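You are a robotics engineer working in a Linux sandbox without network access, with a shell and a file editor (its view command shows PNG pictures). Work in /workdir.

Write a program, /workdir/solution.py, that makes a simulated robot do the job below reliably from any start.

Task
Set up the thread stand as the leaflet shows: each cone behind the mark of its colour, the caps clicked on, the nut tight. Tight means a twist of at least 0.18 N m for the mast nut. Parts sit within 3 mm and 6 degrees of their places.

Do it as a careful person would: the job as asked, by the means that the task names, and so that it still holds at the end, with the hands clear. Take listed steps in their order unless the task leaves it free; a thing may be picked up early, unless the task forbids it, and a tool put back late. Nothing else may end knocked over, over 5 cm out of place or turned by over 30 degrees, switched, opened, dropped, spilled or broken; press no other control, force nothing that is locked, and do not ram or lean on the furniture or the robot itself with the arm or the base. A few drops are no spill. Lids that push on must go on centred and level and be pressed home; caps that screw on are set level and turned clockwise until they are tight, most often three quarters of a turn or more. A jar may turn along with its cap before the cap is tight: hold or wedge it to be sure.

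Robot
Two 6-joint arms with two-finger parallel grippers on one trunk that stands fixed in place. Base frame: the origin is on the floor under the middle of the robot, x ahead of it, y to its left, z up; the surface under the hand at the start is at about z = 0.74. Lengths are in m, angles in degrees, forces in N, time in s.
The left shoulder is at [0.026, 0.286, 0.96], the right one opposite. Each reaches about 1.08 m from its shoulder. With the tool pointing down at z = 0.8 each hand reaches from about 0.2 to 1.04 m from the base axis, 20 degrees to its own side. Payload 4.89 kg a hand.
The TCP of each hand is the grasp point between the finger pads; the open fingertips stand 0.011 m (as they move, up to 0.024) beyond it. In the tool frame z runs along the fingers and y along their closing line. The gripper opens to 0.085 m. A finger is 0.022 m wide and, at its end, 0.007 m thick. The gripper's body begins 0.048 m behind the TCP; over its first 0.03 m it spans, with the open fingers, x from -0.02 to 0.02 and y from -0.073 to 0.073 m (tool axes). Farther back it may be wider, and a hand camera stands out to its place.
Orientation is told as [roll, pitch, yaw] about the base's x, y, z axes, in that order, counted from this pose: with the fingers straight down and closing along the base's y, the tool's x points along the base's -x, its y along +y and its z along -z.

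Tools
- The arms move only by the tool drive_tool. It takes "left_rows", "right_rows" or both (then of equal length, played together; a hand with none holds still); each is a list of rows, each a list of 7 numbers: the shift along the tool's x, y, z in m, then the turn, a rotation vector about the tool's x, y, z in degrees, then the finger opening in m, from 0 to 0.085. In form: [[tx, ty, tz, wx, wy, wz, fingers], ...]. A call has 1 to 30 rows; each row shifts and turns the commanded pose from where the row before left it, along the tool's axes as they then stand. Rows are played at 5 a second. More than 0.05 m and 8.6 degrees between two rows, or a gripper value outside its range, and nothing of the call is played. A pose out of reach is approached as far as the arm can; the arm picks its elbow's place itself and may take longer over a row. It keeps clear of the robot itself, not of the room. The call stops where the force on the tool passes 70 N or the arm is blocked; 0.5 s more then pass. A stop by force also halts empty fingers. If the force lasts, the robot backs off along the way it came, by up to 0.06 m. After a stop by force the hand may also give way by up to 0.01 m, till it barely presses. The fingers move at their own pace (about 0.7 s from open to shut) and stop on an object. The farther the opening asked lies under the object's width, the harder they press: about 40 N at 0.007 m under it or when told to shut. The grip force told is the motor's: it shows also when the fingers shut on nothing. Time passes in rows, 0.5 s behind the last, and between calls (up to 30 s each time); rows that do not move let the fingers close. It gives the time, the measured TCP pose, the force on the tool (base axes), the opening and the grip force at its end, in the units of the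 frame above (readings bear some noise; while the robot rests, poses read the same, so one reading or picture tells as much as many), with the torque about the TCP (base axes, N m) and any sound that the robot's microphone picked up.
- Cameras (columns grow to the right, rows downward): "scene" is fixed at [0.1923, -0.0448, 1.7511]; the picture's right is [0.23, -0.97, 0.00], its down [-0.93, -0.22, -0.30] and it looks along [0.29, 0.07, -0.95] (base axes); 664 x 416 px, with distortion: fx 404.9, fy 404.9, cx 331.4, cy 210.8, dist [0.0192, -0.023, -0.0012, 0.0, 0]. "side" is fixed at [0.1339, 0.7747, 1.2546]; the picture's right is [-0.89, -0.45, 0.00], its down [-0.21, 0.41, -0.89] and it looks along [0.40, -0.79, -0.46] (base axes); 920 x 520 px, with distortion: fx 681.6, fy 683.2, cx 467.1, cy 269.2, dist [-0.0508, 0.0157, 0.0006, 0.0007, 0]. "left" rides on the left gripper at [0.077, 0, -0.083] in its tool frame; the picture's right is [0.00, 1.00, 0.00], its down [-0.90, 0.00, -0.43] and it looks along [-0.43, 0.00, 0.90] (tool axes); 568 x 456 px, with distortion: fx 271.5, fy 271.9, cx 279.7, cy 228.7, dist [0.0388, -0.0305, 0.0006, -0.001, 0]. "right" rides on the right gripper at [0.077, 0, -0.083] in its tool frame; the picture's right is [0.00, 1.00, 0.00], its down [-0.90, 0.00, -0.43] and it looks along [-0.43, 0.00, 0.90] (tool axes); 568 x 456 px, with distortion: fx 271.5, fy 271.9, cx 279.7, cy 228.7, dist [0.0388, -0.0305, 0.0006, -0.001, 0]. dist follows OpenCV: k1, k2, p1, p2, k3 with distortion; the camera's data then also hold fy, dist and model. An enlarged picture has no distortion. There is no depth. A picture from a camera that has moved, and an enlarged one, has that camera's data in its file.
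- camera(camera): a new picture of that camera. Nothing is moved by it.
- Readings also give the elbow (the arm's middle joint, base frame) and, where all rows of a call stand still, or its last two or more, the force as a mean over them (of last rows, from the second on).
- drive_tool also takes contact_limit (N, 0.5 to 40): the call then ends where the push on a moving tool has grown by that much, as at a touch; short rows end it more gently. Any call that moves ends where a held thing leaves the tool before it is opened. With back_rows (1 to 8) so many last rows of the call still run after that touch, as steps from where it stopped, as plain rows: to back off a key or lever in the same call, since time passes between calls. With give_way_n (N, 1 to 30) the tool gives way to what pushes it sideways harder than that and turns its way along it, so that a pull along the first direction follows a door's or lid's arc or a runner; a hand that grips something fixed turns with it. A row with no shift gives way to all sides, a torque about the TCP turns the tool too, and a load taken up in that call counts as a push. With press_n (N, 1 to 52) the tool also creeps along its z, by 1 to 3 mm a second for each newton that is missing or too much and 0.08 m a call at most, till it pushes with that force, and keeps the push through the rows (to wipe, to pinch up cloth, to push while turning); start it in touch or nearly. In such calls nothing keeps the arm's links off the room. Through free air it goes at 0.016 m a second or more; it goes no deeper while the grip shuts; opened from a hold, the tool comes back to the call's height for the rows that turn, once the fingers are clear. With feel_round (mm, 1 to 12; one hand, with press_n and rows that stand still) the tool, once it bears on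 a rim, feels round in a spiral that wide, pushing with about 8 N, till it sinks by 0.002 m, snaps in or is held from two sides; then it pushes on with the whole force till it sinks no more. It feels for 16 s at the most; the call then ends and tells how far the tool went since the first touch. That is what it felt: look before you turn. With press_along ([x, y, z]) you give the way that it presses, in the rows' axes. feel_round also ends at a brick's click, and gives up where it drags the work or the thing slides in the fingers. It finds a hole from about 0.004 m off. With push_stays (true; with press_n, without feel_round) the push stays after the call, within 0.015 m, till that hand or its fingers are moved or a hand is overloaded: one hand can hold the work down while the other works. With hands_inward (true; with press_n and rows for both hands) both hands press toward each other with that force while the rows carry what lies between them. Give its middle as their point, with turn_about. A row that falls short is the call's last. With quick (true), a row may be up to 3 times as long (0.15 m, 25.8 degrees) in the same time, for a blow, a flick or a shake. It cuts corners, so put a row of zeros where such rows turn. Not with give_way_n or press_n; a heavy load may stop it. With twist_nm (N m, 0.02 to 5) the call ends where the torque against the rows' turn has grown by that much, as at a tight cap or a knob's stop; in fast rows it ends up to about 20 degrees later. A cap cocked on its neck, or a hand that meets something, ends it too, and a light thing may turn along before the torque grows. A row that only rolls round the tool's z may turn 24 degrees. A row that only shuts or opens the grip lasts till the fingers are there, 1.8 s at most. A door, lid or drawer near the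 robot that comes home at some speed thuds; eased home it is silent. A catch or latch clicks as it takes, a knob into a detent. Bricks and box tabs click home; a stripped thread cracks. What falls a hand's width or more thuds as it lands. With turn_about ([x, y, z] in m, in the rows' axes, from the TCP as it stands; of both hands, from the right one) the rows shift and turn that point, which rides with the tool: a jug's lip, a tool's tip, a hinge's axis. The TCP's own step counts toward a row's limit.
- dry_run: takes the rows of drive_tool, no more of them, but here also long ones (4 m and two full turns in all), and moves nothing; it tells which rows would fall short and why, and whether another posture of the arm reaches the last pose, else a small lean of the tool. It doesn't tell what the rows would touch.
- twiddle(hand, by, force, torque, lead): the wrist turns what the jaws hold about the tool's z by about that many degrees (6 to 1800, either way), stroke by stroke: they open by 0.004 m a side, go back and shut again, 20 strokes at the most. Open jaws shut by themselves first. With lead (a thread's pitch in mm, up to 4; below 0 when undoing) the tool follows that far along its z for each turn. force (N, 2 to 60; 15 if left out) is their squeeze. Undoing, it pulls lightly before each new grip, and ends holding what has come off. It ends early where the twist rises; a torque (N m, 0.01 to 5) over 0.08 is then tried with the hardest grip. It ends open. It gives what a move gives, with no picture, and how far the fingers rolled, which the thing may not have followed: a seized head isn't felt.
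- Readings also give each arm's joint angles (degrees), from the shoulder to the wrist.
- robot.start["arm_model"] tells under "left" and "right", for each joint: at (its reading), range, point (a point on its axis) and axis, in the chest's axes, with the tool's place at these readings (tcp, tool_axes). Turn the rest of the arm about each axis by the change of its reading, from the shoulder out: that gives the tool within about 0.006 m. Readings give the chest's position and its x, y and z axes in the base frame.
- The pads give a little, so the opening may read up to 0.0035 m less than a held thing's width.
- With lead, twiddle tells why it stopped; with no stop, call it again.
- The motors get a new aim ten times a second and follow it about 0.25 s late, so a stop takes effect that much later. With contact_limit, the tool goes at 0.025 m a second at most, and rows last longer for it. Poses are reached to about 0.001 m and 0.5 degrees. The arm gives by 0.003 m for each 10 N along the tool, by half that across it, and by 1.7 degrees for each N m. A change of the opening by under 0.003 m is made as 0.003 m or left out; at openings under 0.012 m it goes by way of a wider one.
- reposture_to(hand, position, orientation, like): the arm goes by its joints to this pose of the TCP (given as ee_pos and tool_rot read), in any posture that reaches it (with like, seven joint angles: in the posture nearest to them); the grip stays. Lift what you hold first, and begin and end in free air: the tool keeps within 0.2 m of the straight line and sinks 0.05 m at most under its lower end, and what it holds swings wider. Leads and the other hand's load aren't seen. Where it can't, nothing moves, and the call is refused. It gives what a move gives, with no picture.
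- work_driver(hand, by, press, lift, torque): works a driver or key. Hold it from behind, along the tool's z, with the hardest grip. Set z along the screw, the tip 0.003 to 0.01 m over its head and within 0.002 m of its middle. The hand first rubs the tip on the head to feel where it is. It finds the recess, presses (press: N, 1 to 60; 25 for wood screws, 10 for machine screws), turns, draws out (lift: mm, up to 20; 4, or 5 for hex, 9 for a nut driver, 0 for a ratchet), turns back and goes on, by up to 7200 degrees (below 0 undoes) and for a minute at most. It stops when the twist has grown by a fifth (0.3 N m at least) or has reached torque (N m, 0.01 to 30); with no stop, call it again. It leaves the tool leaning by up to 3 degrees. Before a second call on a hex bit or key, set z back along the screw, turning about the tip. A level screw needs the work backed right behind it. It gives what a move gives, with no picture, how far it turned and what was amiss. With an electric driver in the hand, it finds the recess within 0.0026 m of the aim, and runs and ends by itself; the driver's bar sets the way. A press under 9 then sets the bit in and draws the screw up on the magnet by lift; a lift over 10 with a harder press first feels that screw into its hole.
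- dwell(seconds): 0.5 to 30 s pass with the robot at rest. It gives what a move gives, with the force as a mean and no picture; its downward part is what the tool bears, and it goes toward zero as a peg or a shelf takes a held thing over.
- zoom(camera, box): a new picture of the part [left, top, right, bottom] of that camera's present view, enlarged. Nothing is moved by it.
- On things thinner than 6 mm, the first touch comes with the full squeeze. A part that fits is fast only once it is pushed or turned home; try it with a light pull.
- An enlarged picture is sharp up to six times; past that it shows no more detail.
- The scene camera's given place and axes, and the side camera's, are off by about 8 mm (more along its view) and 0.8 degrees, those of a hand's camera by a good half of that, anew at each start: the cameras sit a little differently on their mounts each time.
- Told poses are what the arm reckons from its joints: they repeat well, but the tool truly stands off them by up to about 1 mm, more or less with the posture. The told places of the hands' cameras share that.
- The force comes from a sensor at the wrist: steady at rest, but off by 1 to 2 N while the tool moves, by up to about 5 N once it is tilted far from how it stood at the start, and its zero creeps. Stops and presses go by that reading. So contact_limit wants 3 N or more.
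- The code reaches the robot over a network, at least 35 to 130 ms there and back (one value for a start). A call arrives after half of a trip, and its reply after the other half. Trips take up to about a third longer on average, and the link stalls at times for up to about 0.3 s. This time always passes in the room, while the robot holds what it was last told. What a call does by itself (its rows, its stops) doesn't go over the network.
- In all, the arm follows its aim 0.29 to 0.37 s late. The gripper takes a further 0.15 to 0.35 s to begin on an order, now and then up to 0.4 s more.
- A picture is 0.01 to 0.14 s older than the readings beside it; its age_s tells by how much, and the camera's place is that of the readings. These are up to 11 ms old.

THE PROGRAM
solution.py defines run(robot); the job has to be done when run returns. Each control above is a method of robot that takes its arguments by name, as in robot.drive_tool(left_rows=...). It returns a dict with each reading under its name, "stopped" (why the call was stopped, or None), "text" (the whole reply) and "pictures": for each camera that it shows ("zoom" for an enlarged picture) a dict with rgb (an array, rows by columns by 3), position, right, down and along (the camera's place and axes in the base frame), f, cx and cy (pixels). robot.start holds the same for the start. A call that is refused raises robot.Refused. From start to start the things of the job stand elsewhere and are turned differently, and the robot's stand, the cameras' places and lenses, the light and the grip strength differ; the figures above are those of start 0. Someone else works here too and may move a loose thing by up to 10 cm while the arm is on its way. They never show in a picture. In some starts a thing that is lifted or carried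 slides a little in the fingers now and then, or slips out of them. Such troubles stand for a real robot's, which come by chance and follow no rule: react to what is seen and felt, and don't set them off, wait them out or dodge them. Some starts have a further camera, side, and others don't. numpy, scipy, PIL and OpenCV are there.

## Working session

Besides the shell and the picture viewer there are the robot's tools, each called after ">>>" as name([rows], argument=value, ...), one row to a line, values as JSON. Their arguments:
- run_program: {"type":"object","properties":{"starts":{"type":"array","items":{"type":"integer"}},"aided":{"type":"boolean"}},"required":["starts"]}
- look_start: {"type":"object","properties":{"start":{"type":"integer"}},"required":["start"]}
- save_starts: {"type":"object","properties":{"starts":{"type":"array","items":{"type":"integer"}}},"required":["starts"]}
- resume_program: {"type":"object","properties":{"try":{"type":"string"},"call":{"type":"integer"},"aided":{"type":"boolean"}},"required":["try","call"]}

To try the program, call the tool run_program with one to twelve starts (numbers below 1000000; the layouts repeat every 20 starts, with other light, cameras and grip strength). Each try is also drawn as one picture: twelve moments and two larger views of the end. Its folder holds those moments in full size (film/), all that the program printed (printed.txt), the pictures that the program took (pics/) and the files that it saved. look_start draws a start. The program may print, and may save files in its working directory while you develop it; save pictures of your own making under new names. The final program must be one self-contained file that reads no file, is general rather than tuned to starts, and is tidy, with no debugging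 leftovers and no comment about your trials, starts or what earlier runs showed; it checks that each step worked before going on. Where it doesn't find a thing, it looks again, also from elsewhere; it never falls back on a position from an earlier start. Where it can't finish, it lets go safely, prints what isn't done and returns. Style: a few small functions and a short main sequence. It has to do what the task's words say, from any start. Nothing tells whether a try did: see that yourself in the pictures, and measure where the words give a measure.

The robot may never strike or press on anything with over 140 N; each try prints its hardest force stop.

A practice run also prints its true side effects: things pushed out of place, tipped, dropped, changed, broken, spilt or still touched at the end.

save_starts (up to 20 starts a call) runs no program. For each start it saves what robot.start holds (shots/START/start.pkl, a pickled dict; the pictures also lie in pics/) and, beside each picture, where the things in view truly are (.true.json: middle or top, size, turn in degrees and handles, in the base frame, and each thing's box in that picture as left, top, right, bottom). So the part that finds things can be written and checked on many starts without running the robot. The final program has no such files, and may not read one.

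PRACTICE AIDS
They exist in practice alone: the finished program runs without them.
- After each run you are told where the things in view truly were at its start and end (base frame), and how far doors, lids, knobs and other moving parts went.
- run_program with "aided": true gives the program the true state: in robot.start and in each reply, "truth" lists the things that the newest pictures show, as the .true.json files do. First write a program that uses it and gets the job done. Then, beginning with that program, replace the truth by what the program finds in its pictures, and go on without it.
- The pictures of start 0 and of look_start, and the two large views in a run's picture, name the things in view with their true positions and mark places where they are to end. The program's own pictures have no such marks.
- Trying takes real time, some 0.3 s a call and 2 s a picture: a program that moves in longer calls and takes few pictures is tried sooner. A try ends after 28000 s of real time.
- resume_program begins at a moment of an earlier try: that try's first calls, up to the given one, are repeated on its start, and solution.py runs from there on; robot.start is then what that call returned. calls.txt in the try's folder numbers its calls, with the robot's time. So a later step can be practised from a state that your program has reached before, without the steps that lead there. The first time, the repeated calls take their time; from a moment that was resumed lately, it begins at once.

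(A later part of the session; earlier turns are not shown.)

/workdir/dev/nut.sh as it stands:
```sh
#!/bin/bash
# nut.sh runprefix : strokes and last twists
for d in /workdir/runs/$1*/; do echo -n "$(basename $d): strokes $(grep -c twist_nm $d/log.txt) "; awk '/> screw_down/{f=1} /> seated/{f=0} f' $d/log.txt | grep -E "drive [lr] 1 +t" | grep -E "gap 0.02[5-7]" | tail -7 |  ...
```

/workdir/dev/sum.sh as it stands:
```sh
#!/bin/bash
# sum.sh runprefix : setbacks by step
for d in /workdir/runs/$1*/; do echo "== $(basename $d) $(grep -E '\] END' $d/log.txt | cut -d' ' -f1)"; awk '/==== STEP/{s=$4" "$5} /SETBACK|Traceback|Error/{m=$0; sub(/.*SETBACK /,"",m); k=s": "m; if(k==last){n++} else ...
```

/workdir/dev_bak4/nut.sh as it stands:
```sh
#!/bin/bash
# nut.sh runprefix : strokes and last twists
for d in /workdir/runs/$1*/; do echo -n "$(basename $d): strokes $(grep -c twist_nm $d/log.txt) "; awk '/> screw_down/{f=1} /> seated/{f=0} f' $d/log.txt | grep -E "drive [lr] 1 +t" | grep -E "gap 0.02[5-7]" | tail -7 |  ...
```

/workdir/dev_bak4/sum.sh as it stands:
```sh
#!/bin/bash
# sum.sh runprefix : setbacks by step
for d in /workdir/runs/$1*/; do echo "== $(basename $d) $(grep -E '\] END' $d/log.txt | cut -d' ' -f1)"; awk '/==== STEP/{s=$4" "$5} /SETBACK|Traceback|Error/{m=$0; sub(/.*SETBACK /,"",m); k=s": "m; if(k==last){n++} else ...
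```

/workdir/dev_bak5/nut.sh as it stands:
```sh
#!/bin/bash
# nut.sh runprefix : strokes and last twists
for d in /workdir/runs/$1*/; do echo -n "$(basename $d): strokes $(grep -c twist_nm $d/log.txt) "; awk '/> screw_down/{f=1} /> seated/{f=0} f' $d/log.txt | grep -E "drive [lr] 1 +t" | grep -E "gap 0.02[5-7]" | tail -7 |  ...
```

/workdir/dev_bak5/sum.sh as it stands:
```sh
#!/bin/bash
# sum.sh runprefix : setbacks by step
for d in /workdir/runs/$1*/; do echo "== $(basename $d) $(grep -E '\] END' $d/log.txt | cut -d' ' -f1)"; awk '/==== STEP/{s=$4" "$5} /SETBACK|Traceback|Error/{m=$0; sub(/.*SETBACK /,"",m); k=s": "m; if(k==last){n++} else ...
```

>>> run_program(starts=[83,139,145,149,159,126,117,170,102,147])

```text
start 83: the program ran to its end; ended at 963 s after 598 calls; force stops 0; side effects: none; picture: runs/040_start83/film.png
truly, at the start (base frame, m): thread stand base middle [0.597, -0.076, 0.801], turned -104.0 degrees; cone cushion middle [0.369, 0.223, 0.744], turned 46.0 degrees; cone holder middle [0.595, 0.224, 0.758], turned -73.0 degrees; thread cone middle [0.632, 0.156, 0.782], turned -80.0 degrees; cone cushion middle [0.463, 0.036, 0.744], turned -109.0 degrees; cone holder middle [0.481, 0.311, 0.758], turned -25.0 degrees; thread cone middle [0.48, 0.138, 0.782], turned -71.0 degrees; cone cushion middle [0.433, -0.125, 0.744], turned -32.0 degrees; cone holder middle [0.363, 0.109, 0.758], turned -94.0 degrees; thread cone middle [0.669, 0.241, 0.782], turned -26.0 degrees; cone cushion middle [0.388, -0.472, 0.744], turned -75.0 degrees; cone holder middle [0.57, 0.288, 0.758], turned 111.0 degrees; thread cone middle [0.498, 0.229, 0.782], turned -93.0 degrees; mast foot middle [0.58, -0.341, 0.795], turned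 -96.0 degrees; mast rod middle [0.574, -0.4, 0.802], turned -96.0 degrees; thread guide bar middle [0.319, -0.152, 0.745], turned -78.0 degrees
truly, at the end (base frame, m): thread stand base middle [0.597, -0.076, 0.801], turned -103.0 degrees; cone cushion middle [0.576, -0.197, 0.758], turned 121.0 degrees; cone holder middle [0.617, -0.027, 0.781], turned -166.0 degrees; thread cone middle [0.633, 0.041, 0.805], turned 180.0 degrees; cone cushion middle [0.593, -0.128, 0.758], turned -26.0 degrees; cone holder middle [0.576, -0.197, 0.781], turned 84.0 degrees; thread cone middle [0.617, -0.027, 0.805], turned -176.0 degrees; cone cushion middle [0.633, 0.04, 0.758], turned -135.0 degrees; cone holder middle [0.593, -0.129, 0.781], turned -10.0 degrees; thread cone middle [0.592, -0.13, 0.805], turned 50.0 degrees; cone cushion middle [0.617, -0.028, 0.758], turned 163.0 degrees; cone holder middle [0.633, 0.04, 0.781], turned 10.0 degrees; thread cone middle [0.576, -0.198, 0.805], turned -17.0 degrees; mast foot middle [0.604, -0.078, 0.805], turned 76.0 degrees; mast rod middle [0.604, -0.078, 0.892], turned 75.0 degrees; thread guide bar middle [0.604, -0.078, 0.933], turned -102.0 degrees
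The thread stand is set up.

start 139: the program ran to its end; ended at 1666 s after 1037 calls; force stops 0; side effects: none; picture: runs/040_start139/film.png
truly, at the start (base frame, m): thread stand base middle [0.475, -0.039, 0.801], turned -95.0 degrees; cone cushion middle [0.313, 0.277, 0.744], turned 14.0 degrees; cone holder middle [0.28, 0.155, 0.758], turned -131.0 degrees; thread cone middle [0.603, 0.201, 0.782], turned 134.0 degrees; cone cushion middle [0.367, 0.102, 0.744], turned -90.0 degrees; cone holder middle [0.62, 0.391, 0.758], turned -68.0 degrees; thread cone middle [0.446, 0.182, 0.782], turned -76.0 degrees; cone cushion middle [0.591, -0.064, 0.744], turned -83.0 degrees; cone holder middle [0.352, 0.352, 0.758], turned 60.0 degrees; thread cone middle [0.586, 0.291, 0.782], turned -90.0 degrees; cone cushion middle [0.451, -0.453, 0.744], turned -173.0 degrees; cone holder middle [0.616, 0.047, 0.758], turned 2.0 degrees; thread cone middle [0.484, 0.297, 0.782], turned -89.0 degrees; mast foot middle [0.495, -0.279, 0.795], turned -82.0 degrees; mast rod middle [0.504, -0.338, 0.802], turned -82.0 degrees; thread guide bar middle [0.267, -0.089, 0.745], turned -87.0 degrees
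truly, at the end (base frame, m): thread stand base middle [0.475, -0.039, 0.801], turned -95.0 degrees; cone cushion middle [0.479, -0.091, 0.758], turned 100.0 degrees; cone holder middle [0.479, -0.091, 0.781], turned -44.0 degrees; thread cone middle [0.493, 0.083, 0.805], turned 39.0 degrees; cone cushion middle [0.494, 0.082, 0.758], turned 175.0 degrees; cone holder middle [0.494, 0.082, 0.781], turned -162.0 degrees; thread cone middle [0.488, 0.013, 0.805], turned -171.0 degrees; cone cushion middle [0.488, 0.012, 0.758], turned -168.0 degrees; cone holder middle [0.473, -0.161, 0.781], turned 152.0 degrees; thread cone middle [0.479, -0.091, 0.805], turned -10.0 degrees; cone cushion middle [0.472, -0.161, 0.758], turned -74.0 degrees; cone holder middle [0.488, 0.013, 0.781], turned -92.0 degrees; thread cone middle [0.473, -0.161, 0.805], turned -5.0 degrees; mast foot middle [0.483, -0.039, 0.805], turned -96.0 degrees; mast rod middle [0.483, -0.039, 0.892], turned -97.0 degrees; thread guide bar middle [0.483, -0.039, 0.933], turned -93.0 degrees
The thread stand is set up.

start 145: the program ran to its end; ended at 988 s after 592 calls; force stops 0; side effects: none; picture: runs/040_start145/film.png
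truly, at the start (base frame, m): thread stand base middle [0.508, 0.04, 0.801], turned -90.0 degrees; cone cushion middle [0.642, 0.07, 0.744], turned 2.0 degrees; cone holder middle [0.352, 0.218, 0.758], turned -21.0 degrees; thread cone middle [0.624, 0.202, 0.782], turned -76.0 degrees; cone cushion middle [0.417, 0.134, 0.744], turned 91.0 degrees; cone holder middle [0.416, 0.029, 0.758], turned -149.0 degrees; thread cone middle [0.542, 0.254, 0.782], turned -92.0 degrees; cone cushion middle [0.629, -0.034, 0.744], turned -102.0 degrees; cone holder middle [0.396, 0.326, 0.758], turned -79.0 degrees; thread cone middle [0.651, 0.318, 0.782], turned -99.0 degrees; cone cushion middle [0.416, -0.089, 0.744], turned 100.0 degrees; cone holder middle [0.497, 0.439, 0.758], turned 5.0 degrees; thread cone middle [0.552, 0.333, 0.782], turned -90.0 degrees; mast foot middle [0.552, -0.188, 0.795], turned -89.0 degrees; mast rod middle [0.553, -0.248, 0.802], turned -89.0 degrees; thread guide bar middle [0.355, 0.034, 0.745], turned -90.0 degrees
truly, at the end (base frame, m): thread stand base middle [0.508, 0.04, 0.801], turned -90.0 degrees; cone cushion middle [0.516, 0.092, 0.758], turned -87.0 degrees; cone holder middle [0.516, 0.092, 0.781], turned -115.0 degrees; thread cone middle [0.516, 0.162, 0.805], turned -166.0 degrees; cone cushion middle [0.517, 0.162, 0.758], turned 1.0 degrees; cone holder middle [0.517, 0.161, 0.781], turned 116.0 degrees; thread cone middle [0.517, 0.093, 0.805], turned 149.0 degrees; cone cushion middle [0.516, -0.083, 0.758], turned -25.0 degrees; cone holder middle [0.516, -0.013, 0.781], turned 13.0 degrees; thread cone middle [0.517, -0.013, 0.805], turned -10.0 degrees; cone cushion middle [0.516, -0.012, 0.758], turned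 -164.0 degrees; cone holder middle [0.516, -0.083, 0.781], turned 96.0 degrees; thread cone middle [0.516, -0.083, 0.805], turned -1.0 degrees; mast foot middle [0.516, 0.04, 0.805], turned -92.0 degrees; mast rod middle [0.516, 0.04, 0.892], turned -91.0 degrees; thread guide bar middle [0.516, 0.04, 0.933], turned 91.0 degrees
The thread stand is set up.

start 149: the program ran to its end; ended at 1131 s after 698 calls; force stops 0; side effects: none; picture: runs/040_start149/film.png
truly, at the start (base frame, m): thread stand base middle [0.623, -0.144, 0.801], turned -82.0 degrees; cone cushion middle [0.44, 0.007, 0.744], turned -163.0 degrees; cone holder middle [0.473, -0.094, 0.758], turned -113.0 degrees; thread cone middle [0.663, 0.073, 0.782], turned -88.0 degrees; cone cushion middle [0.494, -0.25, 0.744], turned 82.0 degrees; cone holder middle [0.625, 0.254, 0.758], turned -97.0 degrees; thread cone middle [0.568, 0.099, 0.782], turned -78.0 degrees; cone cushion middle [0.345, -0.415, 0.744], turned -69.0 degrees; cone holder middle [0.517, 0.022, 0.758], turned -168.0 degrees; thread cone middle [0.702, 0.176, 0.782], turned -80.0 degrees; cone cushion middle [0.622, -0.51, 0.744], turned -96.0 degrees; cone holder middle [0.38, 0.256, 0.758], turned -74.0 degrees; thread cone middle [0.45, 0.103, 0.782], turned -83.0 degrees; mast foot middle [0.578, -0.373, 0.795], turned -92.0 degrees; mast rod middle [0.577, -0.433, 0.802], turned -92.0 degrees; thread guide bar middle [0.345, -0.211, 0.745], turned -87.0 degrees
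truly, at the end (base frame, m): thread stand base middle [0.623, -0.144, 0.801], turned -82.0 degrees; cone cushion middle [0.638, -0.194, 0.758], turned -101.0 degrees; cone holder middle [0.638, -0.195, 0.781], turned -15.0 degrees; thread cone middle [0.614, -0.021, 0.805], turned 159.0 degrees; cone cushion middle [0.624, -0.091, 0.758], turned -6.0 degrees; cone holder middle [0.614, -0.022, 0.781], turned 179.0 degrees; thread cone middle [0.623, -0.091, 0.805], turned -160.0 degrees; cone cushion middle [0.647, -0.264, 0.758], turned 23.0 degrees; cone holder middle [0.647, -0.264, 0.781], turned -86.0 degrees; thread cone middle [0.638, -0.195, 0.805], turned -87.0 degrees; cone cushion middle [0.615, -0.022, 0.758], turned -152.0 degrees; cone holder middle [0.624, -0.091, 0.781], turned -152.0 degrees; thread cone middle [0.648, -0.265, 0.805], turned 18.0 degrees; mast foot middle [0.631, -0.143, 0.805], turned 97.0 degrees; mast rod middle [0.63, -0.143, 0.892], turned 96.0 degrees; thread guide bar middle [0.63, -0.143, 0.933], turned -81.0 degrees
The thread stand is set up.

start 159: the program ran to its end; ended at 848 s after 581 calls; force stops 0; side effects: none; picture: runs/040_start159/film.png
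truly, at the start (base frame, m): thread stand base middle [0.475, -0.039, 0.801], turned -95.0 degrees; cone cushion middle [0.313, 0.277, 0.744], turned 14.0 degrees; cone holder middle [0.28, 0.155, 0.758], turned -131.0 degrees; thread cone middle [0.603, 0.201, 0.782], turned 134.0 degrees; cone cushion middle [0.367, 0.102, 0.744], turned -90.0 degrees; cone holder middle [0.62, 0.39, 0.758], turned -68.0 degrees; thread cone middle [0.446, 0.182, 0.782], turned -76.0 degrees; cone cushion middle [0.591, -0.064, 0.744], turned -83.0 degrees; cone holder middle [0.352, 0.352, 0.758], turned 60.0 degrees; thread cone middle [0.586, 0.291, 0.782], turned -90.0 degrees; cone cushion middle [0.451, -0.453, 0.744], turned -173.0 degrees; cone holder middle [0.616, 0.047, 0.758], turned 2.0 degrees; thread cone middle [0.485, 0.297, 0.782], turned -89.0 degrees; mast foot middle [0.495, -0.279, 0.795], turned -82.0 degrees; mast rod middle [0.503, -0.339, 0.802], turned -82.0 degrees; thread guide bar middle [0.267, -0.089, 0.745], turned -87.0 degrees
truly, at the end (base frame, m): thread stand base middle [0.475, -0.039, 0.801], turned -95.0 degrees; cone cushion middle [0.473, -0.161, 0.758], turned 101.0 degrees; cone holder middle [0.479, -0.091, 0.781], turned -45.0 degrees; thread cone middle [0.494, 0.082, 0.805], turned 39.0 degrees; cone cushion middle [0.494, 0.082, 0.758], turned 174.0 degrees; thread cone middle [0.488, 0.013, 0.805], turned -170.0 degrees; cone cushion middle [0.488, 0.012, 0.758], turned -169.0 degrees; cone holder middle [0.473, -0.161, 0.781], turned 153.0 degrees; thread cone middle [0.479, -0.091, 0.805], turned -5.0 degrees; cone cushion middle [0.479, -0.091, 0.758], turned -82.0 degrees; cone holder middle [0.488, 0.013, 0.781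], turned -92.0 degrees; thread cone middle [0.473, -0.161, 0.805], turned -4.0 degrees; mast foot middle [0.483, -0.039, 0.805], turned -96.0 degrees; mast rod middle [0.483, -0.039, 0.892], turned -97.0 degrees; thread guide bar middle [0.483, -0.039, 0.933], turned -93.0 degrees; spool cap middle [0.479, -0.091, 0.858], turned 172.0 degrees
The thread stand is set up.

start 126: the program ran to its end; ended at 986 s after 597 calls; force stops 0; side effects: none; picture: runs/040_start126/film.png
truly, at the start (base frame, m): thread stand base middle [0.465, -0.073, 0.801], turned -87.0 degrees; cone cushion middle [0.598, -0.005, 0.744], turned 142.0 degrees; cone holder middle [0.756, 0.241, 0.758], turned 179.0 degrees; thread cone middle [0.624, 0.104, 0.782], turned -113.0 degrees; cone cushion middle [0.365, 0.161, 0.744], turned 86.0 degrees; cone holder middle [0.568, 0.305, 0.758], turned 119.0 degrees; thread cone middle [0.44, 0.14, 0.782], turned -97.0 degrees; cone cushion middle [0.304, -0.447, 0.744], turned -17.0 degrees; cone holder middle [0.299, 0.273, 0.758], turned 63.0 degrees; thread cone middle [0.593, 0.21, 0.782], turned -82.0 degrees; cone cushion middle [0.592, -0.18, 0.744], turned 7.0 degrees; cone holder middle [0.414, 0.238, 0.758], turned 147.0 degrees; thread cone middle [0.491, 0.222, 0.782], turned -81.0 degrees; mast foot middle [0.507, -0.325, 0.795], turned -82.0 degrees; mast rod middle [0.516, -0.385, 0.802], turned -82.0 degrees; thread guide bar middle [0.314, -0.065, 0.745], turned -91.0 degrees
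truly, at the end (base frame, m): thread stand base middle [0.465, -0.072, 0.801], turned -87.0 degrees; cone cushion middle [0.476, -0.124, 0.758], turned -129.0 degrees; cone holder middle [0.47, -0.02, 0.781], turned 32.0 degrees; thread cone middle [0.466, 0.051, 0.805], turned 161.0 degrees; cone cushion middle [0.465, 0.05, 0.758], turned -3.0 degrees; cone holder middle [0.476, -0.124, 0.781], turned -133.0 degrees; thread cone middle [0.469, -0.02, 0.805], turned -168.0 degrees; cone cushion middle [0.48, -0.193, 0.758], turned -29.0 degrees; cone holder middle [0.48, -0.194, 0.781], turned 164.0 degrees; thread cone middle [0.475, -0.124, 0.805], turned 12.0 degrees; cone cushion middle [0.47, -0.02, 0.758], turned -70.0 degrees; cone holder middle [0.465, 0.05, 0.781], turned 64.0 degrees; thread cone middle [0.48, -0.193, 0.805], turned 13.0 degrees; mast foot middle [0.473, -0.072, 0.805], turned -88.0 degrees; mast rod middle [0.473, -0.072, 0.892], turned -88.0 degrees; thread guide bar middle [0.473, -0.072, 0.933], turned 95.0 degrees
The thread stand is set up.

start 117: the program ran to its end; ended at 898 s after 582 calls; force stops 0; side effects: none; picture: runs/040_start117/film.png
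truly, at the start (base frame, m): thread stand base middle [0.522, -0.13, 0.801], turned -90.0 degrees; cone cushion middle [0.596, 0.24, 0.744], turned 81.0 degrees; cone holder middle [0.666, -0.077, 0.758], turned 163.0 degrees; thread cone middle [0.635, 0.112, 0.782], turned -89.0 degrees; cone cushion middle [0.423, -0.001, 0.744], turned -168.0 degrees; cone holder middle [0.608, 0.029, 0.758], turned 5.0 degrees; thread cone middle [0.53, 0.091, 0.782], turned -84.0 degrees; cone cushion middle [0.385, -0.187, 0.744], turned 66.0 degrees; cone holder middle [0.417, -0.1, 0.758], turned -34.0 degrees; thread cone middle [0.716, 0.15, 0.782], turned -79.0 degrees; cone cushion middle [0.343, -0.305, 0.744], turned -41.0 degrees; cone holder middle [0.426, 0.163, 0.758], turned 73.0 degrees; thread cone middle [0.517, 0.174, 0.782], turned -86.0 degrees; mast foot middle [0.548, -0.357, 0.795], turned -92.0 degrees; mast rod middle [0.546, -0.417, 0.802], turned -92.0 degrees; thread guide bar middle [0.335, 0.01, 0.745], turned -81.0 degrees
truly, at the end (base frame, m): thread stand base middle [0.522, -0.13, 0.801], turned -90.0 degrees; cone cushion middle [0.53, -0.008, 0.758], turned -14.0 degrees; cone holder middle [0.53, -0.182, 0.781], turned -113.0 degrees; thread cone middle [0.53, -0.007, 0.805], turned -179.0 degrees; cone cushion middle [0.53, -0.182, 0.758], turned -71.0 degrees; cone holder middle [0.53, -0.008, 0.781], turned -20.0 degrees; thread cone middle [0.53, -0.077, 0.805], turned -173.0 degrees; cone cushion middle [0.531, -0.078, 0.758], turned -15.0 degrees; cone holder middle [0.531, -0.077, 0.781], turned -120.0 degrees; thread cone middle [0.531, -0.182, 0.805], turned 15.0 degrees; cone cushion middle [0.531, -0.251, 0.758],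 turned 42.0 degrees; cone holder middle [0.53, -0.252, 0.781], turned 160.0 degrees; thread cone middle [0.53, -0.253, 0.805], turned 5.0 degrees; mast foot middle [0.53, -0.13, 0.805], turned 88.0 degrees; mast rod middle [0.53, -0.13, 0.892], turned 88.0 degrees; thread guide bar middle [0.53, -0.13, 0.933], turned -89.0 degrees
The thread stand is set up.

start 170: the program ran to its end; ended at 998 s after 628 calls; force stops 0; side effects: none; picture: runs/040_start170/film.png
truly, at the start (base frame, m): thread stand base middle [0.478, 0.01, 0.801], turned 174.0 degrees; cone cushion middle [0.389, 0.189, 0.744], turned -171.0 degrees; cone holder middle [0.398, 0.114, 0.758], turned 143.0 degrees; thread cone middle [0.662, 0.192, 0.782], turned -86.0 degrees; cone cushion middle [0.599, -0.167, 0.744], turned -90.0 degrees; cone holder middle [0.382, 0.361, 0.758], turned -42.0 degrees; thread cone middle [0.553, 0.134, 0.782], turned -94.0 degrees; cone cushion middle [0.425, -0.131, 0.744], turned -85.0 degrees; cone holder middle [0.722, 0.365, 0.758], turned 174.0 degrees; thread cone middle [0.639, 0.279, 0.782], turned -106.0 degrees; cone cushion middle [0.628, -0.394, 0.744], turned -87.0 degrees; cone holder middle [0.66, 0.108, 0.758], turned -13.0 degrees; thread cone middle [0.556, 0.311, 0.782], turned -111.0 degrees; mast foot middle [0.554, -0.258, 0.795], turned -88.0 degrees; mast rod middle [0.556, -0.318, 0.802], turned -88.0 degrees; thread guide bar middle [0.328, -0.237, 0.745], turned -99.0 degrees
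truly, at the end (base frame, m): thread stand base middle [0.479, 0.01, 0.801], turned 174.0 degrees; cone cushion middle [0.426, 0.007, 0.758], turned -138.0 degrees; cone holder middle [0.426, 0.008, 0.781], turned 139.0 degrees; thread cone middle [0.599, -0.012, 0.805], turned 31.0 degrees; cone cushion middle [0.356, 0.015, 0.758], turned -118.0 degrees; cone holder middle [0.356, 0.015, 0.781], turned -46.0 degrees; thread cone middle [0.528, -0.004, 0.805], turned -56.0 degrees; cone cushion middle [0.529, -0.004, 0.758], turned -41.0 degrees; thread cone middle [0.425, 0.008, 0.805], turned -112.0 degrees; cone cushion middle [0.599, -0.012, 0.758], turned -42.0 degrees; cone holder middle [0.599, -0.011, 0.781], turned 65.0 degrees; thread cone middle [0.356, 0.015, 0.805], turned -117.0 degrees; mast foot middle [0.478, 0.002, 0.805], turned -8.0 degrees; mast rod middle [0.477, 0.002, 0.892], turned -9.0 degrees; thread guide bar middle [0.477, 0.002, 0.933], turned 175.0 degrees; spool cap middle [0.426, 0.007, 0.858], turned -111.0 degrees
The thread stand is set up.

start 102: the program ran to its end; ended at 911 s after 580 calls; force stops 0; side effects: none; picture: runs/040_start102/film.png
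truly, at the start (base frame, m): thread stand base middle [0.472, 0.07, 0.801], turned -90.0 degrees; cone cushion middle [0.57, 0.201, 0.744], turned -122.0 degrees; cone holder middle [0.315, 0.431, 0.758], turned 43.0 degrees; thread cone middle [0.58, 0.299, 0.782], turned -80.0 degrees; cone cushion middle [0.373, 0.066, 0.744], turned 81.0 degrees; cone holder middle [0.424, 0.44, 0.758], turned 90.0 degrees; thread cone middle [0.437, 0.308, 0.782], turned -84.0 degrees; cone cushion middle [0.286, -0.252, 0.744], turned -155.0 degrees; cone holder middle [0.571, 0.121, 0.758], turned -102.0 degrees; thread cone middle [0.638, 0.39, 0.782], turned -66.0 degrees; cone cushion middle [0.372, -0.046, 0.744], turned -121.0 degrees; cone holder middle [0.369, 0.221, 0.758], turned -148.0 degrees; thread cone middle [0.519, 0.418, 0.782], turned -98.0 degrees; mast foot middle [0.505, -0.156, 0.795], turned -85.0 degrees; mast rod middle [0.511, -0.215, 0.802], turned -85.0 degrees; thread guide bar middle [0.305, 0.07, 0.745], turned -90.0 degrees
truly, at the end (base frame, m): thread stand base middle [0.472, 0.07, 0.801], turned -90.0 degrees; cone cushion middle [0.48, 0.193, 0.758], turned 116.0 degrees; cone holder middle [0.48, -0.052, 0.781], turned 21.0 degrees; thread cone middle [0.48, 0.193, 0.805], turned -170.0 degrees; cone cushion middle [0.48, 0.122, 0.758], turned -16.0 degrees; cone holder middle [0.48, 0.018, 0.781], turned 179.0 degrees; thread cone middle [0.481, 0.123, 0.805], turned -173.0 degrees; cone cushion middle [0.48, -0.052, 0.758], turned -69.0 degrees; cone holder middle [0.48, 0.192, 0.781], turned 155.0 degrees; thread cone middle [0.48, 0.017, 0.805], turned 23.0 degrees; cone cushion middle [0.48, 0.018, 0.758], turned -31.0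 degrees; cone holder middle [0.48, 0.122, 0.781], turned 112.0 degrees; thread cone middle [0.481, -0.052, 0.805], turned -8.0 degrees; mast foot middle [0.48, 0.07, 0.805], turned -91.0 degrees; mast rod middle [0.48, 0.07, 0.892], turned -91.0 degrees; thread guide bar middle [0.48, 0.07, 0.933], turned 92.0 degrees
The thread stand is set up.

start 147: the program ran to its end; ended at 839 s after 541 calls; force stops 0; side effects: none; picture: runs/040_start147/film.png
truly, at the start (base frame, m): thread stand base middle [0.582, -0.059, 0.801], turned -90.0 degrees; cone cushion middle [0.45, -0.077, 0.744], turned 4.0 degrees; cone holder middle [0.543, 0.401, 0.758], turned 129.0 degrees; thread cone middle [0.694, 0.13, 0.782], turned -107.0 degrees; cone cushion middle [0.707, -0.067, 0.744], turned -60.0 degrees; cone holder middle [0.43, 0.031, 0.758], turned 21.0 degrees; thread cone middle [0.6, 0.164, 0.782], turned -117.0 degrees; cone cushion middle [0.386, -0.382, 0.744], turned 108.0 degrees; cone holder middle [0.474, 0.156, 0.758], turned -164.0 degrees; thread cone middle [0.72, 0.272, 0.782], turned -91.0 degrees; cone cushion middle [0.46, -0.167, 0.744], turned -87.0 degrees; cone holder middle [0.44, 0.284, 0.758], turned -137.0 degrees; thread cone middle [0.593, 0.287, 0.782], turned -94.0 degrees; mast foot middle [0.615, -0.285, 0.795], turned -96.0 degrees; mast rod middle [0.609, -0.345, 0.802], turned -96.0 degrees; thread guide bar middle [0.358, -0.061, 0.745], turned -85.0 degrees
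truly, at the end (base frame, m): thread stand base middle [0.582, -0.059, 0.801], turned -90.0 degrees; cone cushion middle [0.591, -0.181, 0.758], turned 95.0 degrees; cone holder middle [0.591, -0.111, 0.781], turned -150.0 degrees; thread cone middle [0.59, 0.064, 0.805], turned 164.0 degrees; cone cushion middle [0.59, -0.006, 0.758], turned -150.0 degrees; cone holder middle [0.59, -0.006, 0.781], turned -67.0 degrees; thread cone middle [0.59, -0.006, 0.805], turned 153.0 degrees; cone cushion middle [0.591, -0.11, 0.758], turned -167.0 degrees; cone holder middle [0.591, -0.181, 0.781], turned -70.0 degrees; thread cone middle [0.59, -0.112, 0.805], turned 0.0 degrees; cone cushion middle [0.59, 0.063, 0.758], turned -176.0 degrees; cone holder middle [0.59, 0.063, 0.781], turned 133.0 degrees; thread cone middle [0.59, -0.181, 0.805], turned -4.0 degrees; mast foot middle [0.59, -0.058, 0.805], turned 89.0 degrees; mast rod middle [0.591, -0.058, 0.892], turned 88.0 degrees; thread guide bar middle [0.591, -0.058, 0.933], turned -88.0 degrees
The thread stand is set up.
```

```bash
cd /workdir; N=16 dev/sum.sh 040; dev/nut.sh 040; grep -l leant runs/040_*/*.txt
```

```text
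== 040_start102 [580|1591s]
== 040_start117 [582|1582s]
  [257|432s] 10 red: the red cone left the fingers
  [402|731s] 15 cap: the cap missed the pin
== 040_start126 [597|1686s]
  [428|770s] 15 cap: the cap missed the pin
== 040_start139 [1037|2152s]
  [149|269s] 4 holder: the holder missed the pin
  [334|598s] 13 cap: the cap missed the pin
  [396|710s] 15 cap: the cap left the fingers
  [472|861s] 17 mast: no mast rod where it seemed to be
  [513|932s] 17 mast: a cap is in the way
  [516|937s] 17 mast: no cap where it seemed to be
  [546|986s] 17 mast: the mast rod has been moved
  [587|1037s] 17 mast: a cap is in the way
  [590|1043s] 17 mast: no cap where it seemed to be
  [621|1102s] 17 mast: the mast rod has been moved x3
  [723|1256s] 17 mast: the left hand can't get at the mast rod
  [754|1306s] 17 mast: the mast rod has been moved x5
== 040_start145 [592|1506s]
  [169|315s] 6 holder: no holder where it seemed to be
  [224|400s] 7 holder: no holder where it seemed to be
== 040_start147 [541|1388s]
  [323|558s] 13 cap: the cap missed the pin
== 040_start149 [698|1652s]
  [111|216s] 3 cushion: no cushion where it seemed to be
  [254|440s] 8 yellow: the yellow cone left the fingers
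  [286|487s] 8 yellow: a red cone is in the way
  [544|1039s] 18 guide: the guide bar left the fingers
== 040_start159 [581|1483s]
  [400|693s] 15 cap: the cap missed the pin
== 040_start170 [628|1644s]
  [120|226s] 3 cushion: the cushion left the fingers
  [247|435s] 7 holder: the holder has been moved
  [431|780s] 14 cap: the cap missed the pin
== 040_start83 [598|1489s]
  [58|116s] 0 cushion: the cushion left the fingers
  [214|349s] 6 holder: the holder left the fingers
040_start102: strokes 10 0.17 0.19 0.19 0.22 0.23 0.26 0.29  | share 0.83 (480.3,70.0,937.6|[  0.5  -0.6 -90. ]) d (0.0,-0.1,-0.5|[ 0.7 -0.1 -0. ])
040_start117: strokes 10 0.17 0.2 0.24 0.25 0.24 0.28 0.28  | share 0.73 (530.7,-129.9,937.0|[  0.    0.8 -90. ]) d (-0.2,-0.2,-1.0|[-0.5  0.5  0. ])
040_start126: strokes 10 0.0 0.0 0.02 0.01 0.25 0.36 0.44  | share 0.86 (472.7,-71.8,938.7|[  0.4   0.9 -86.4]) d (0.4,-0.0,0.4|[-0.3  0.8 -0. ])
040_start139: strokes 10 0.0 -0.01 -0.01 0.01 0.22 0.31 0.42  | share 0.72 (482.8,-39.5,937.6|[  0.   -1.  -94.9]) d (0.2,-0.4,-0.3|[ 0.7 -0.6  0. ])
040_start145: strokes 10 -0.02 0.01 -0.01 -0.02 0.16 0.24 0.33  | share 0.87 (516.2,39.1,938.9|[  0.2   0.6 -90.2]) d (-0.2,-0.7,0.5|[-0.2  0.5 -0. ])
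040_start147: strokes 10 0.18 0.17 0.21 0.23 0.25 0.28 0.28  | share 0.84 (591.1,-57.9,939.2|[  0.3  -0.7 -89.7]) d (-0.5,-0.5,0.5|[ 0.6 -0.2 -0. ])
040_start149: strokes 10 -0.02 0.0 -0.01 -0.01 0.24 0.31 0.27  | share 0.79 (630.9,-142.6,939.4|[  0.3   0.3 -82.1]) d (0.3,-0.5,1.1|[-0.   0.4 -0. ])
040_start159: strokes 10 0.2 0.21 0.23 0.25 0.27 0.3 0.34  | share 0.8 (483.4,-39.6,936.9|[ -0.5  -0.8 -94.8]) d (1.0,0.0,-1.1|[ 0.2 -0.8 -0. ])
040_start170: strokes 10 0.2 0.19 0.2 0.23 0.2 0.26 0.31  | share 0.81 (476.9,2.0,937.6|[ -0.5   0.8 173.6]) d (0.7,0.2,-0.7|[ 0.5  0.3 -0. ])
040_start83: strokes 10 0.0 0.0 0.0 0.01 0.18 0.28 0.36  | share 0.78 (604.2,-79.1,937.6|[  -1.1   -0.6 -103.6]) d (-0.2,-0.9,-0.7|[-0.2 -1.  -0. ])
```

```bash
cd /workdir; cat dev/sum.sh dev/lg.sh dev/nut.sh dev/build.sh; wc -l dev/*.py; ls runs/040_start139
```

```text
#!/bin/bash
# sum.sh runprefix : setbacks by step
for d in /workdir/runs/$1*/; do echo "== $(basename $d) $(grep -E '\] END' $d/log.txt | cut -d' ' -f1)"; awk '/==== STEP/{s=$4" "$5} /SETBACK|Traceback|Error/{m=$0; sub(/.*SETBACK /,"",m); k=s": "m; if(k==last){n++} else {if(last)print "  "c" "last (n>1?" x"n:""); last=k; n=1; c=$1}} END{if(last)print "  "c" "last (n>1?" x"n:"")}' $d/log.txt | cut -c1-150 | head -${N:-12}; done
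#!/bin/bash
# lg.sh rundir [from-regex [n]]
f=$(ls -d /workdir/runs/$1*/ | head -1)log.txt
if [ -n "$2" ]; then grep -m1 -A${3:-60} -E "$2" $f; else cat $f; fi | grep -v '^ ' | sed 's/  */ /g; s/, /,/g' | cut -c1-${W:-230}
#!/bin/bash
# nut.sh runprefix : strokes and last twists
for d in /workdir/runs/$1*/; do echo -n "$(basename $d): strokes $(grep -c twist_nm $d/log.txt) "; awk '/> screw_down/{f=1} /> seated/{f=0} f' $d/log.txt | grep -E "drive [lr] 1 +t" | grep -E "gap 0.02[5-7]" | tail -7 | sed -E 's/.*Tq \[[^,]*,[^,]*, *([-0-9.]+)\].*/\1/' | tr '\n' ' '; echo -n " | "; grep "fit nut" $d/log.txt | tail -1 | sed -E 's/.*share/share/'; done
#!/bin/bash
# build.sh final | build.sh [STOP_AT [RESUME]]
cd /workdir
cat dev/a_geom.py dev/b_parts.py dev/c_vision.py dev/d_arm.py dev/e_bench.py dev/f_job.py > solution.py
if [ "$1" != final ]; then
 echo "STOP_AT=${1:-99}; RESUME='$2'; KEEP=${KEEP:-1}; TRACE=[n for n in 'pick enter calibrate seated screw_down put_down find_stand search take'.split() if n in globals()]" >> solution.py
 cat dev/z_debug.py >> solution.py
fi
python3 -c "import ast;ast.parse(open('solution.py').read())" && wc -l solution.py
   192 dev/a_geom.py
   115 dev/b_parts.py
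   467 dev/c_vision.py
   166 dev/d_arm.py
    31 dev/e1.py
    26 dev/e10.py
    34 dev/e2.py
    20 dev/e3.py
    15 dev/e4.py
    42 dev/e5.py
    23 dev/e6.py
    24 dev/e7.py
    13 dev/e8.py
    21 dev/e9.py
   231 dev/e_bench.py
   591 dev/f_job.py
    46 dev/lib0.py
    27 dev/off.py
    13 dev/off2.py
    43 dev/v0.py
   132 dev/z_debug.py
  2272 total
calls.txt
f051cus.jpg
f054cus.jpg
f059sta.jpg
f060cus.jpg
f061pin.jpg
f067cus.jpg
f072cus.jpg
f075cus.jpg
f081sta.jpg
f082cus.jpg
f083pin.jpg
f089cus.jpg
f094cus.jpg
f097cus.jpg
f102sta.jpg
f1035nut.jpg
f103cus.jpg
f104pin.jpg
f110cus.jpg
f115cus.jpg
f118cus.jpg
f123sta.jpg
f124cus.jpg
f125pin.jpg
f131cus.jpg
f136hol.jpg
f139hol.jpg
f144sta.jpg
f145hol.jpg
f146pin.jpg
f153sta.jpg
f154hol.jpg
f155pin.jpg
f161hol.jpg
f164hol.jpg
f167hol.jpg
f172sta.jpg
f173hol.jpg
f174pin.jpg
f180hol.jpg
f183hol.jpg
f186hol.jpg
f191sta.jpg
f192hol.jpg
f193pin.jpg
f199hol.jpg
f202hol.jpg
f205hol.jpg
f211sta.jpg
f212hol.jpg
f213pin.jpg
f219hol.jpg
f222con.jpg
f225con.jpg
f230sta.jpg
f231con.jpg
f232pin.jpg
f238con.jpg
f241con.jpg
f244con.jpg
f249sta.jpg
f250con.jpg
f251pin.jpg
f257con.jpg
f260con.jpg
f263con.jpg
f268sta.jpg
f269con.jpg
f270pin.jpg
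f276con.jpg
f279con.jpg
f282con.jpg
f287sta.jpg
f288con.jpg
f289pin.jpg
f295con.jpg
f300cap.jpg
f303cap.jpg
f308sta.jpg
f309cap.jpg
f310pin.jpg
f318cap.jpg
f321cap.jpg
f324cap.jpg
f329sta.jpg
f330cap.jpg
f331pin.jpg
f338sta.jpg
f339cap.jpg
f340pin.jpg
f348cap.jpg
f351cap.jpg
f354cap.jpg
f359sta.jpg
f360cap.jpg
f361pin.jpg
f369cap.jpg
f372cap.jpg
f390cap.jpg
f427cap.jpg
f430cap.jpg
f435sta.jpg
f436cap.jpg
f437pin.jpg
f445cap.jpg
f448foo.jpg
f451foo.jpg
f456sta.jpg
f457foo.jpg
f458soc.jpg
f466foo.jpg
f469rod.jpg
f472rod.jpg
f504rod.jpg
f516cap.jpg
f577rod.jpg
f590cap.jpg
f714rod.jpg
f908rod.jpg
f911rod.jpg
f916sta.jpg
f917rod.jpg
f918hea.jpg
f926rod.jpg
f932bar.jpg
f935bar.jpg
f940sta.jpg
f941bar.jpg
f942spi.jpg
f950bar.jpg
f953nut.jpg
f956nut.jpg
f961sta.jpg
f962nut.jpg
f963stu.jpg
film
film.png
log.txt
pics
printed.txt
solution.py
state00.pkl
state01.pkl
state02.pkl
state03.pkl
state04.pkl
state04_1.pkl
state05.pkl
state06.pkl
state07.pkl
state08.pkl
state09.pkl
state10.pkl
state11.pkl
state12.pkl
state13.pkl
state13_1.pkl
state14.pkl
state15.pkl
state15_1.pkl
state16.pkl
state17.pkl
state17_1.pkl
state17_10.pkl
state17_11.pkl
state17_12.pkl
state17_13.pkl
state17_2.pkl
state17_3.pkl
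state17_4.pkl
state17_5.pkl
state17_6.pkl
state17_7.pkl
state17_8.pkl
state17_9.pkl
state18.pkl
state19.pkl
```

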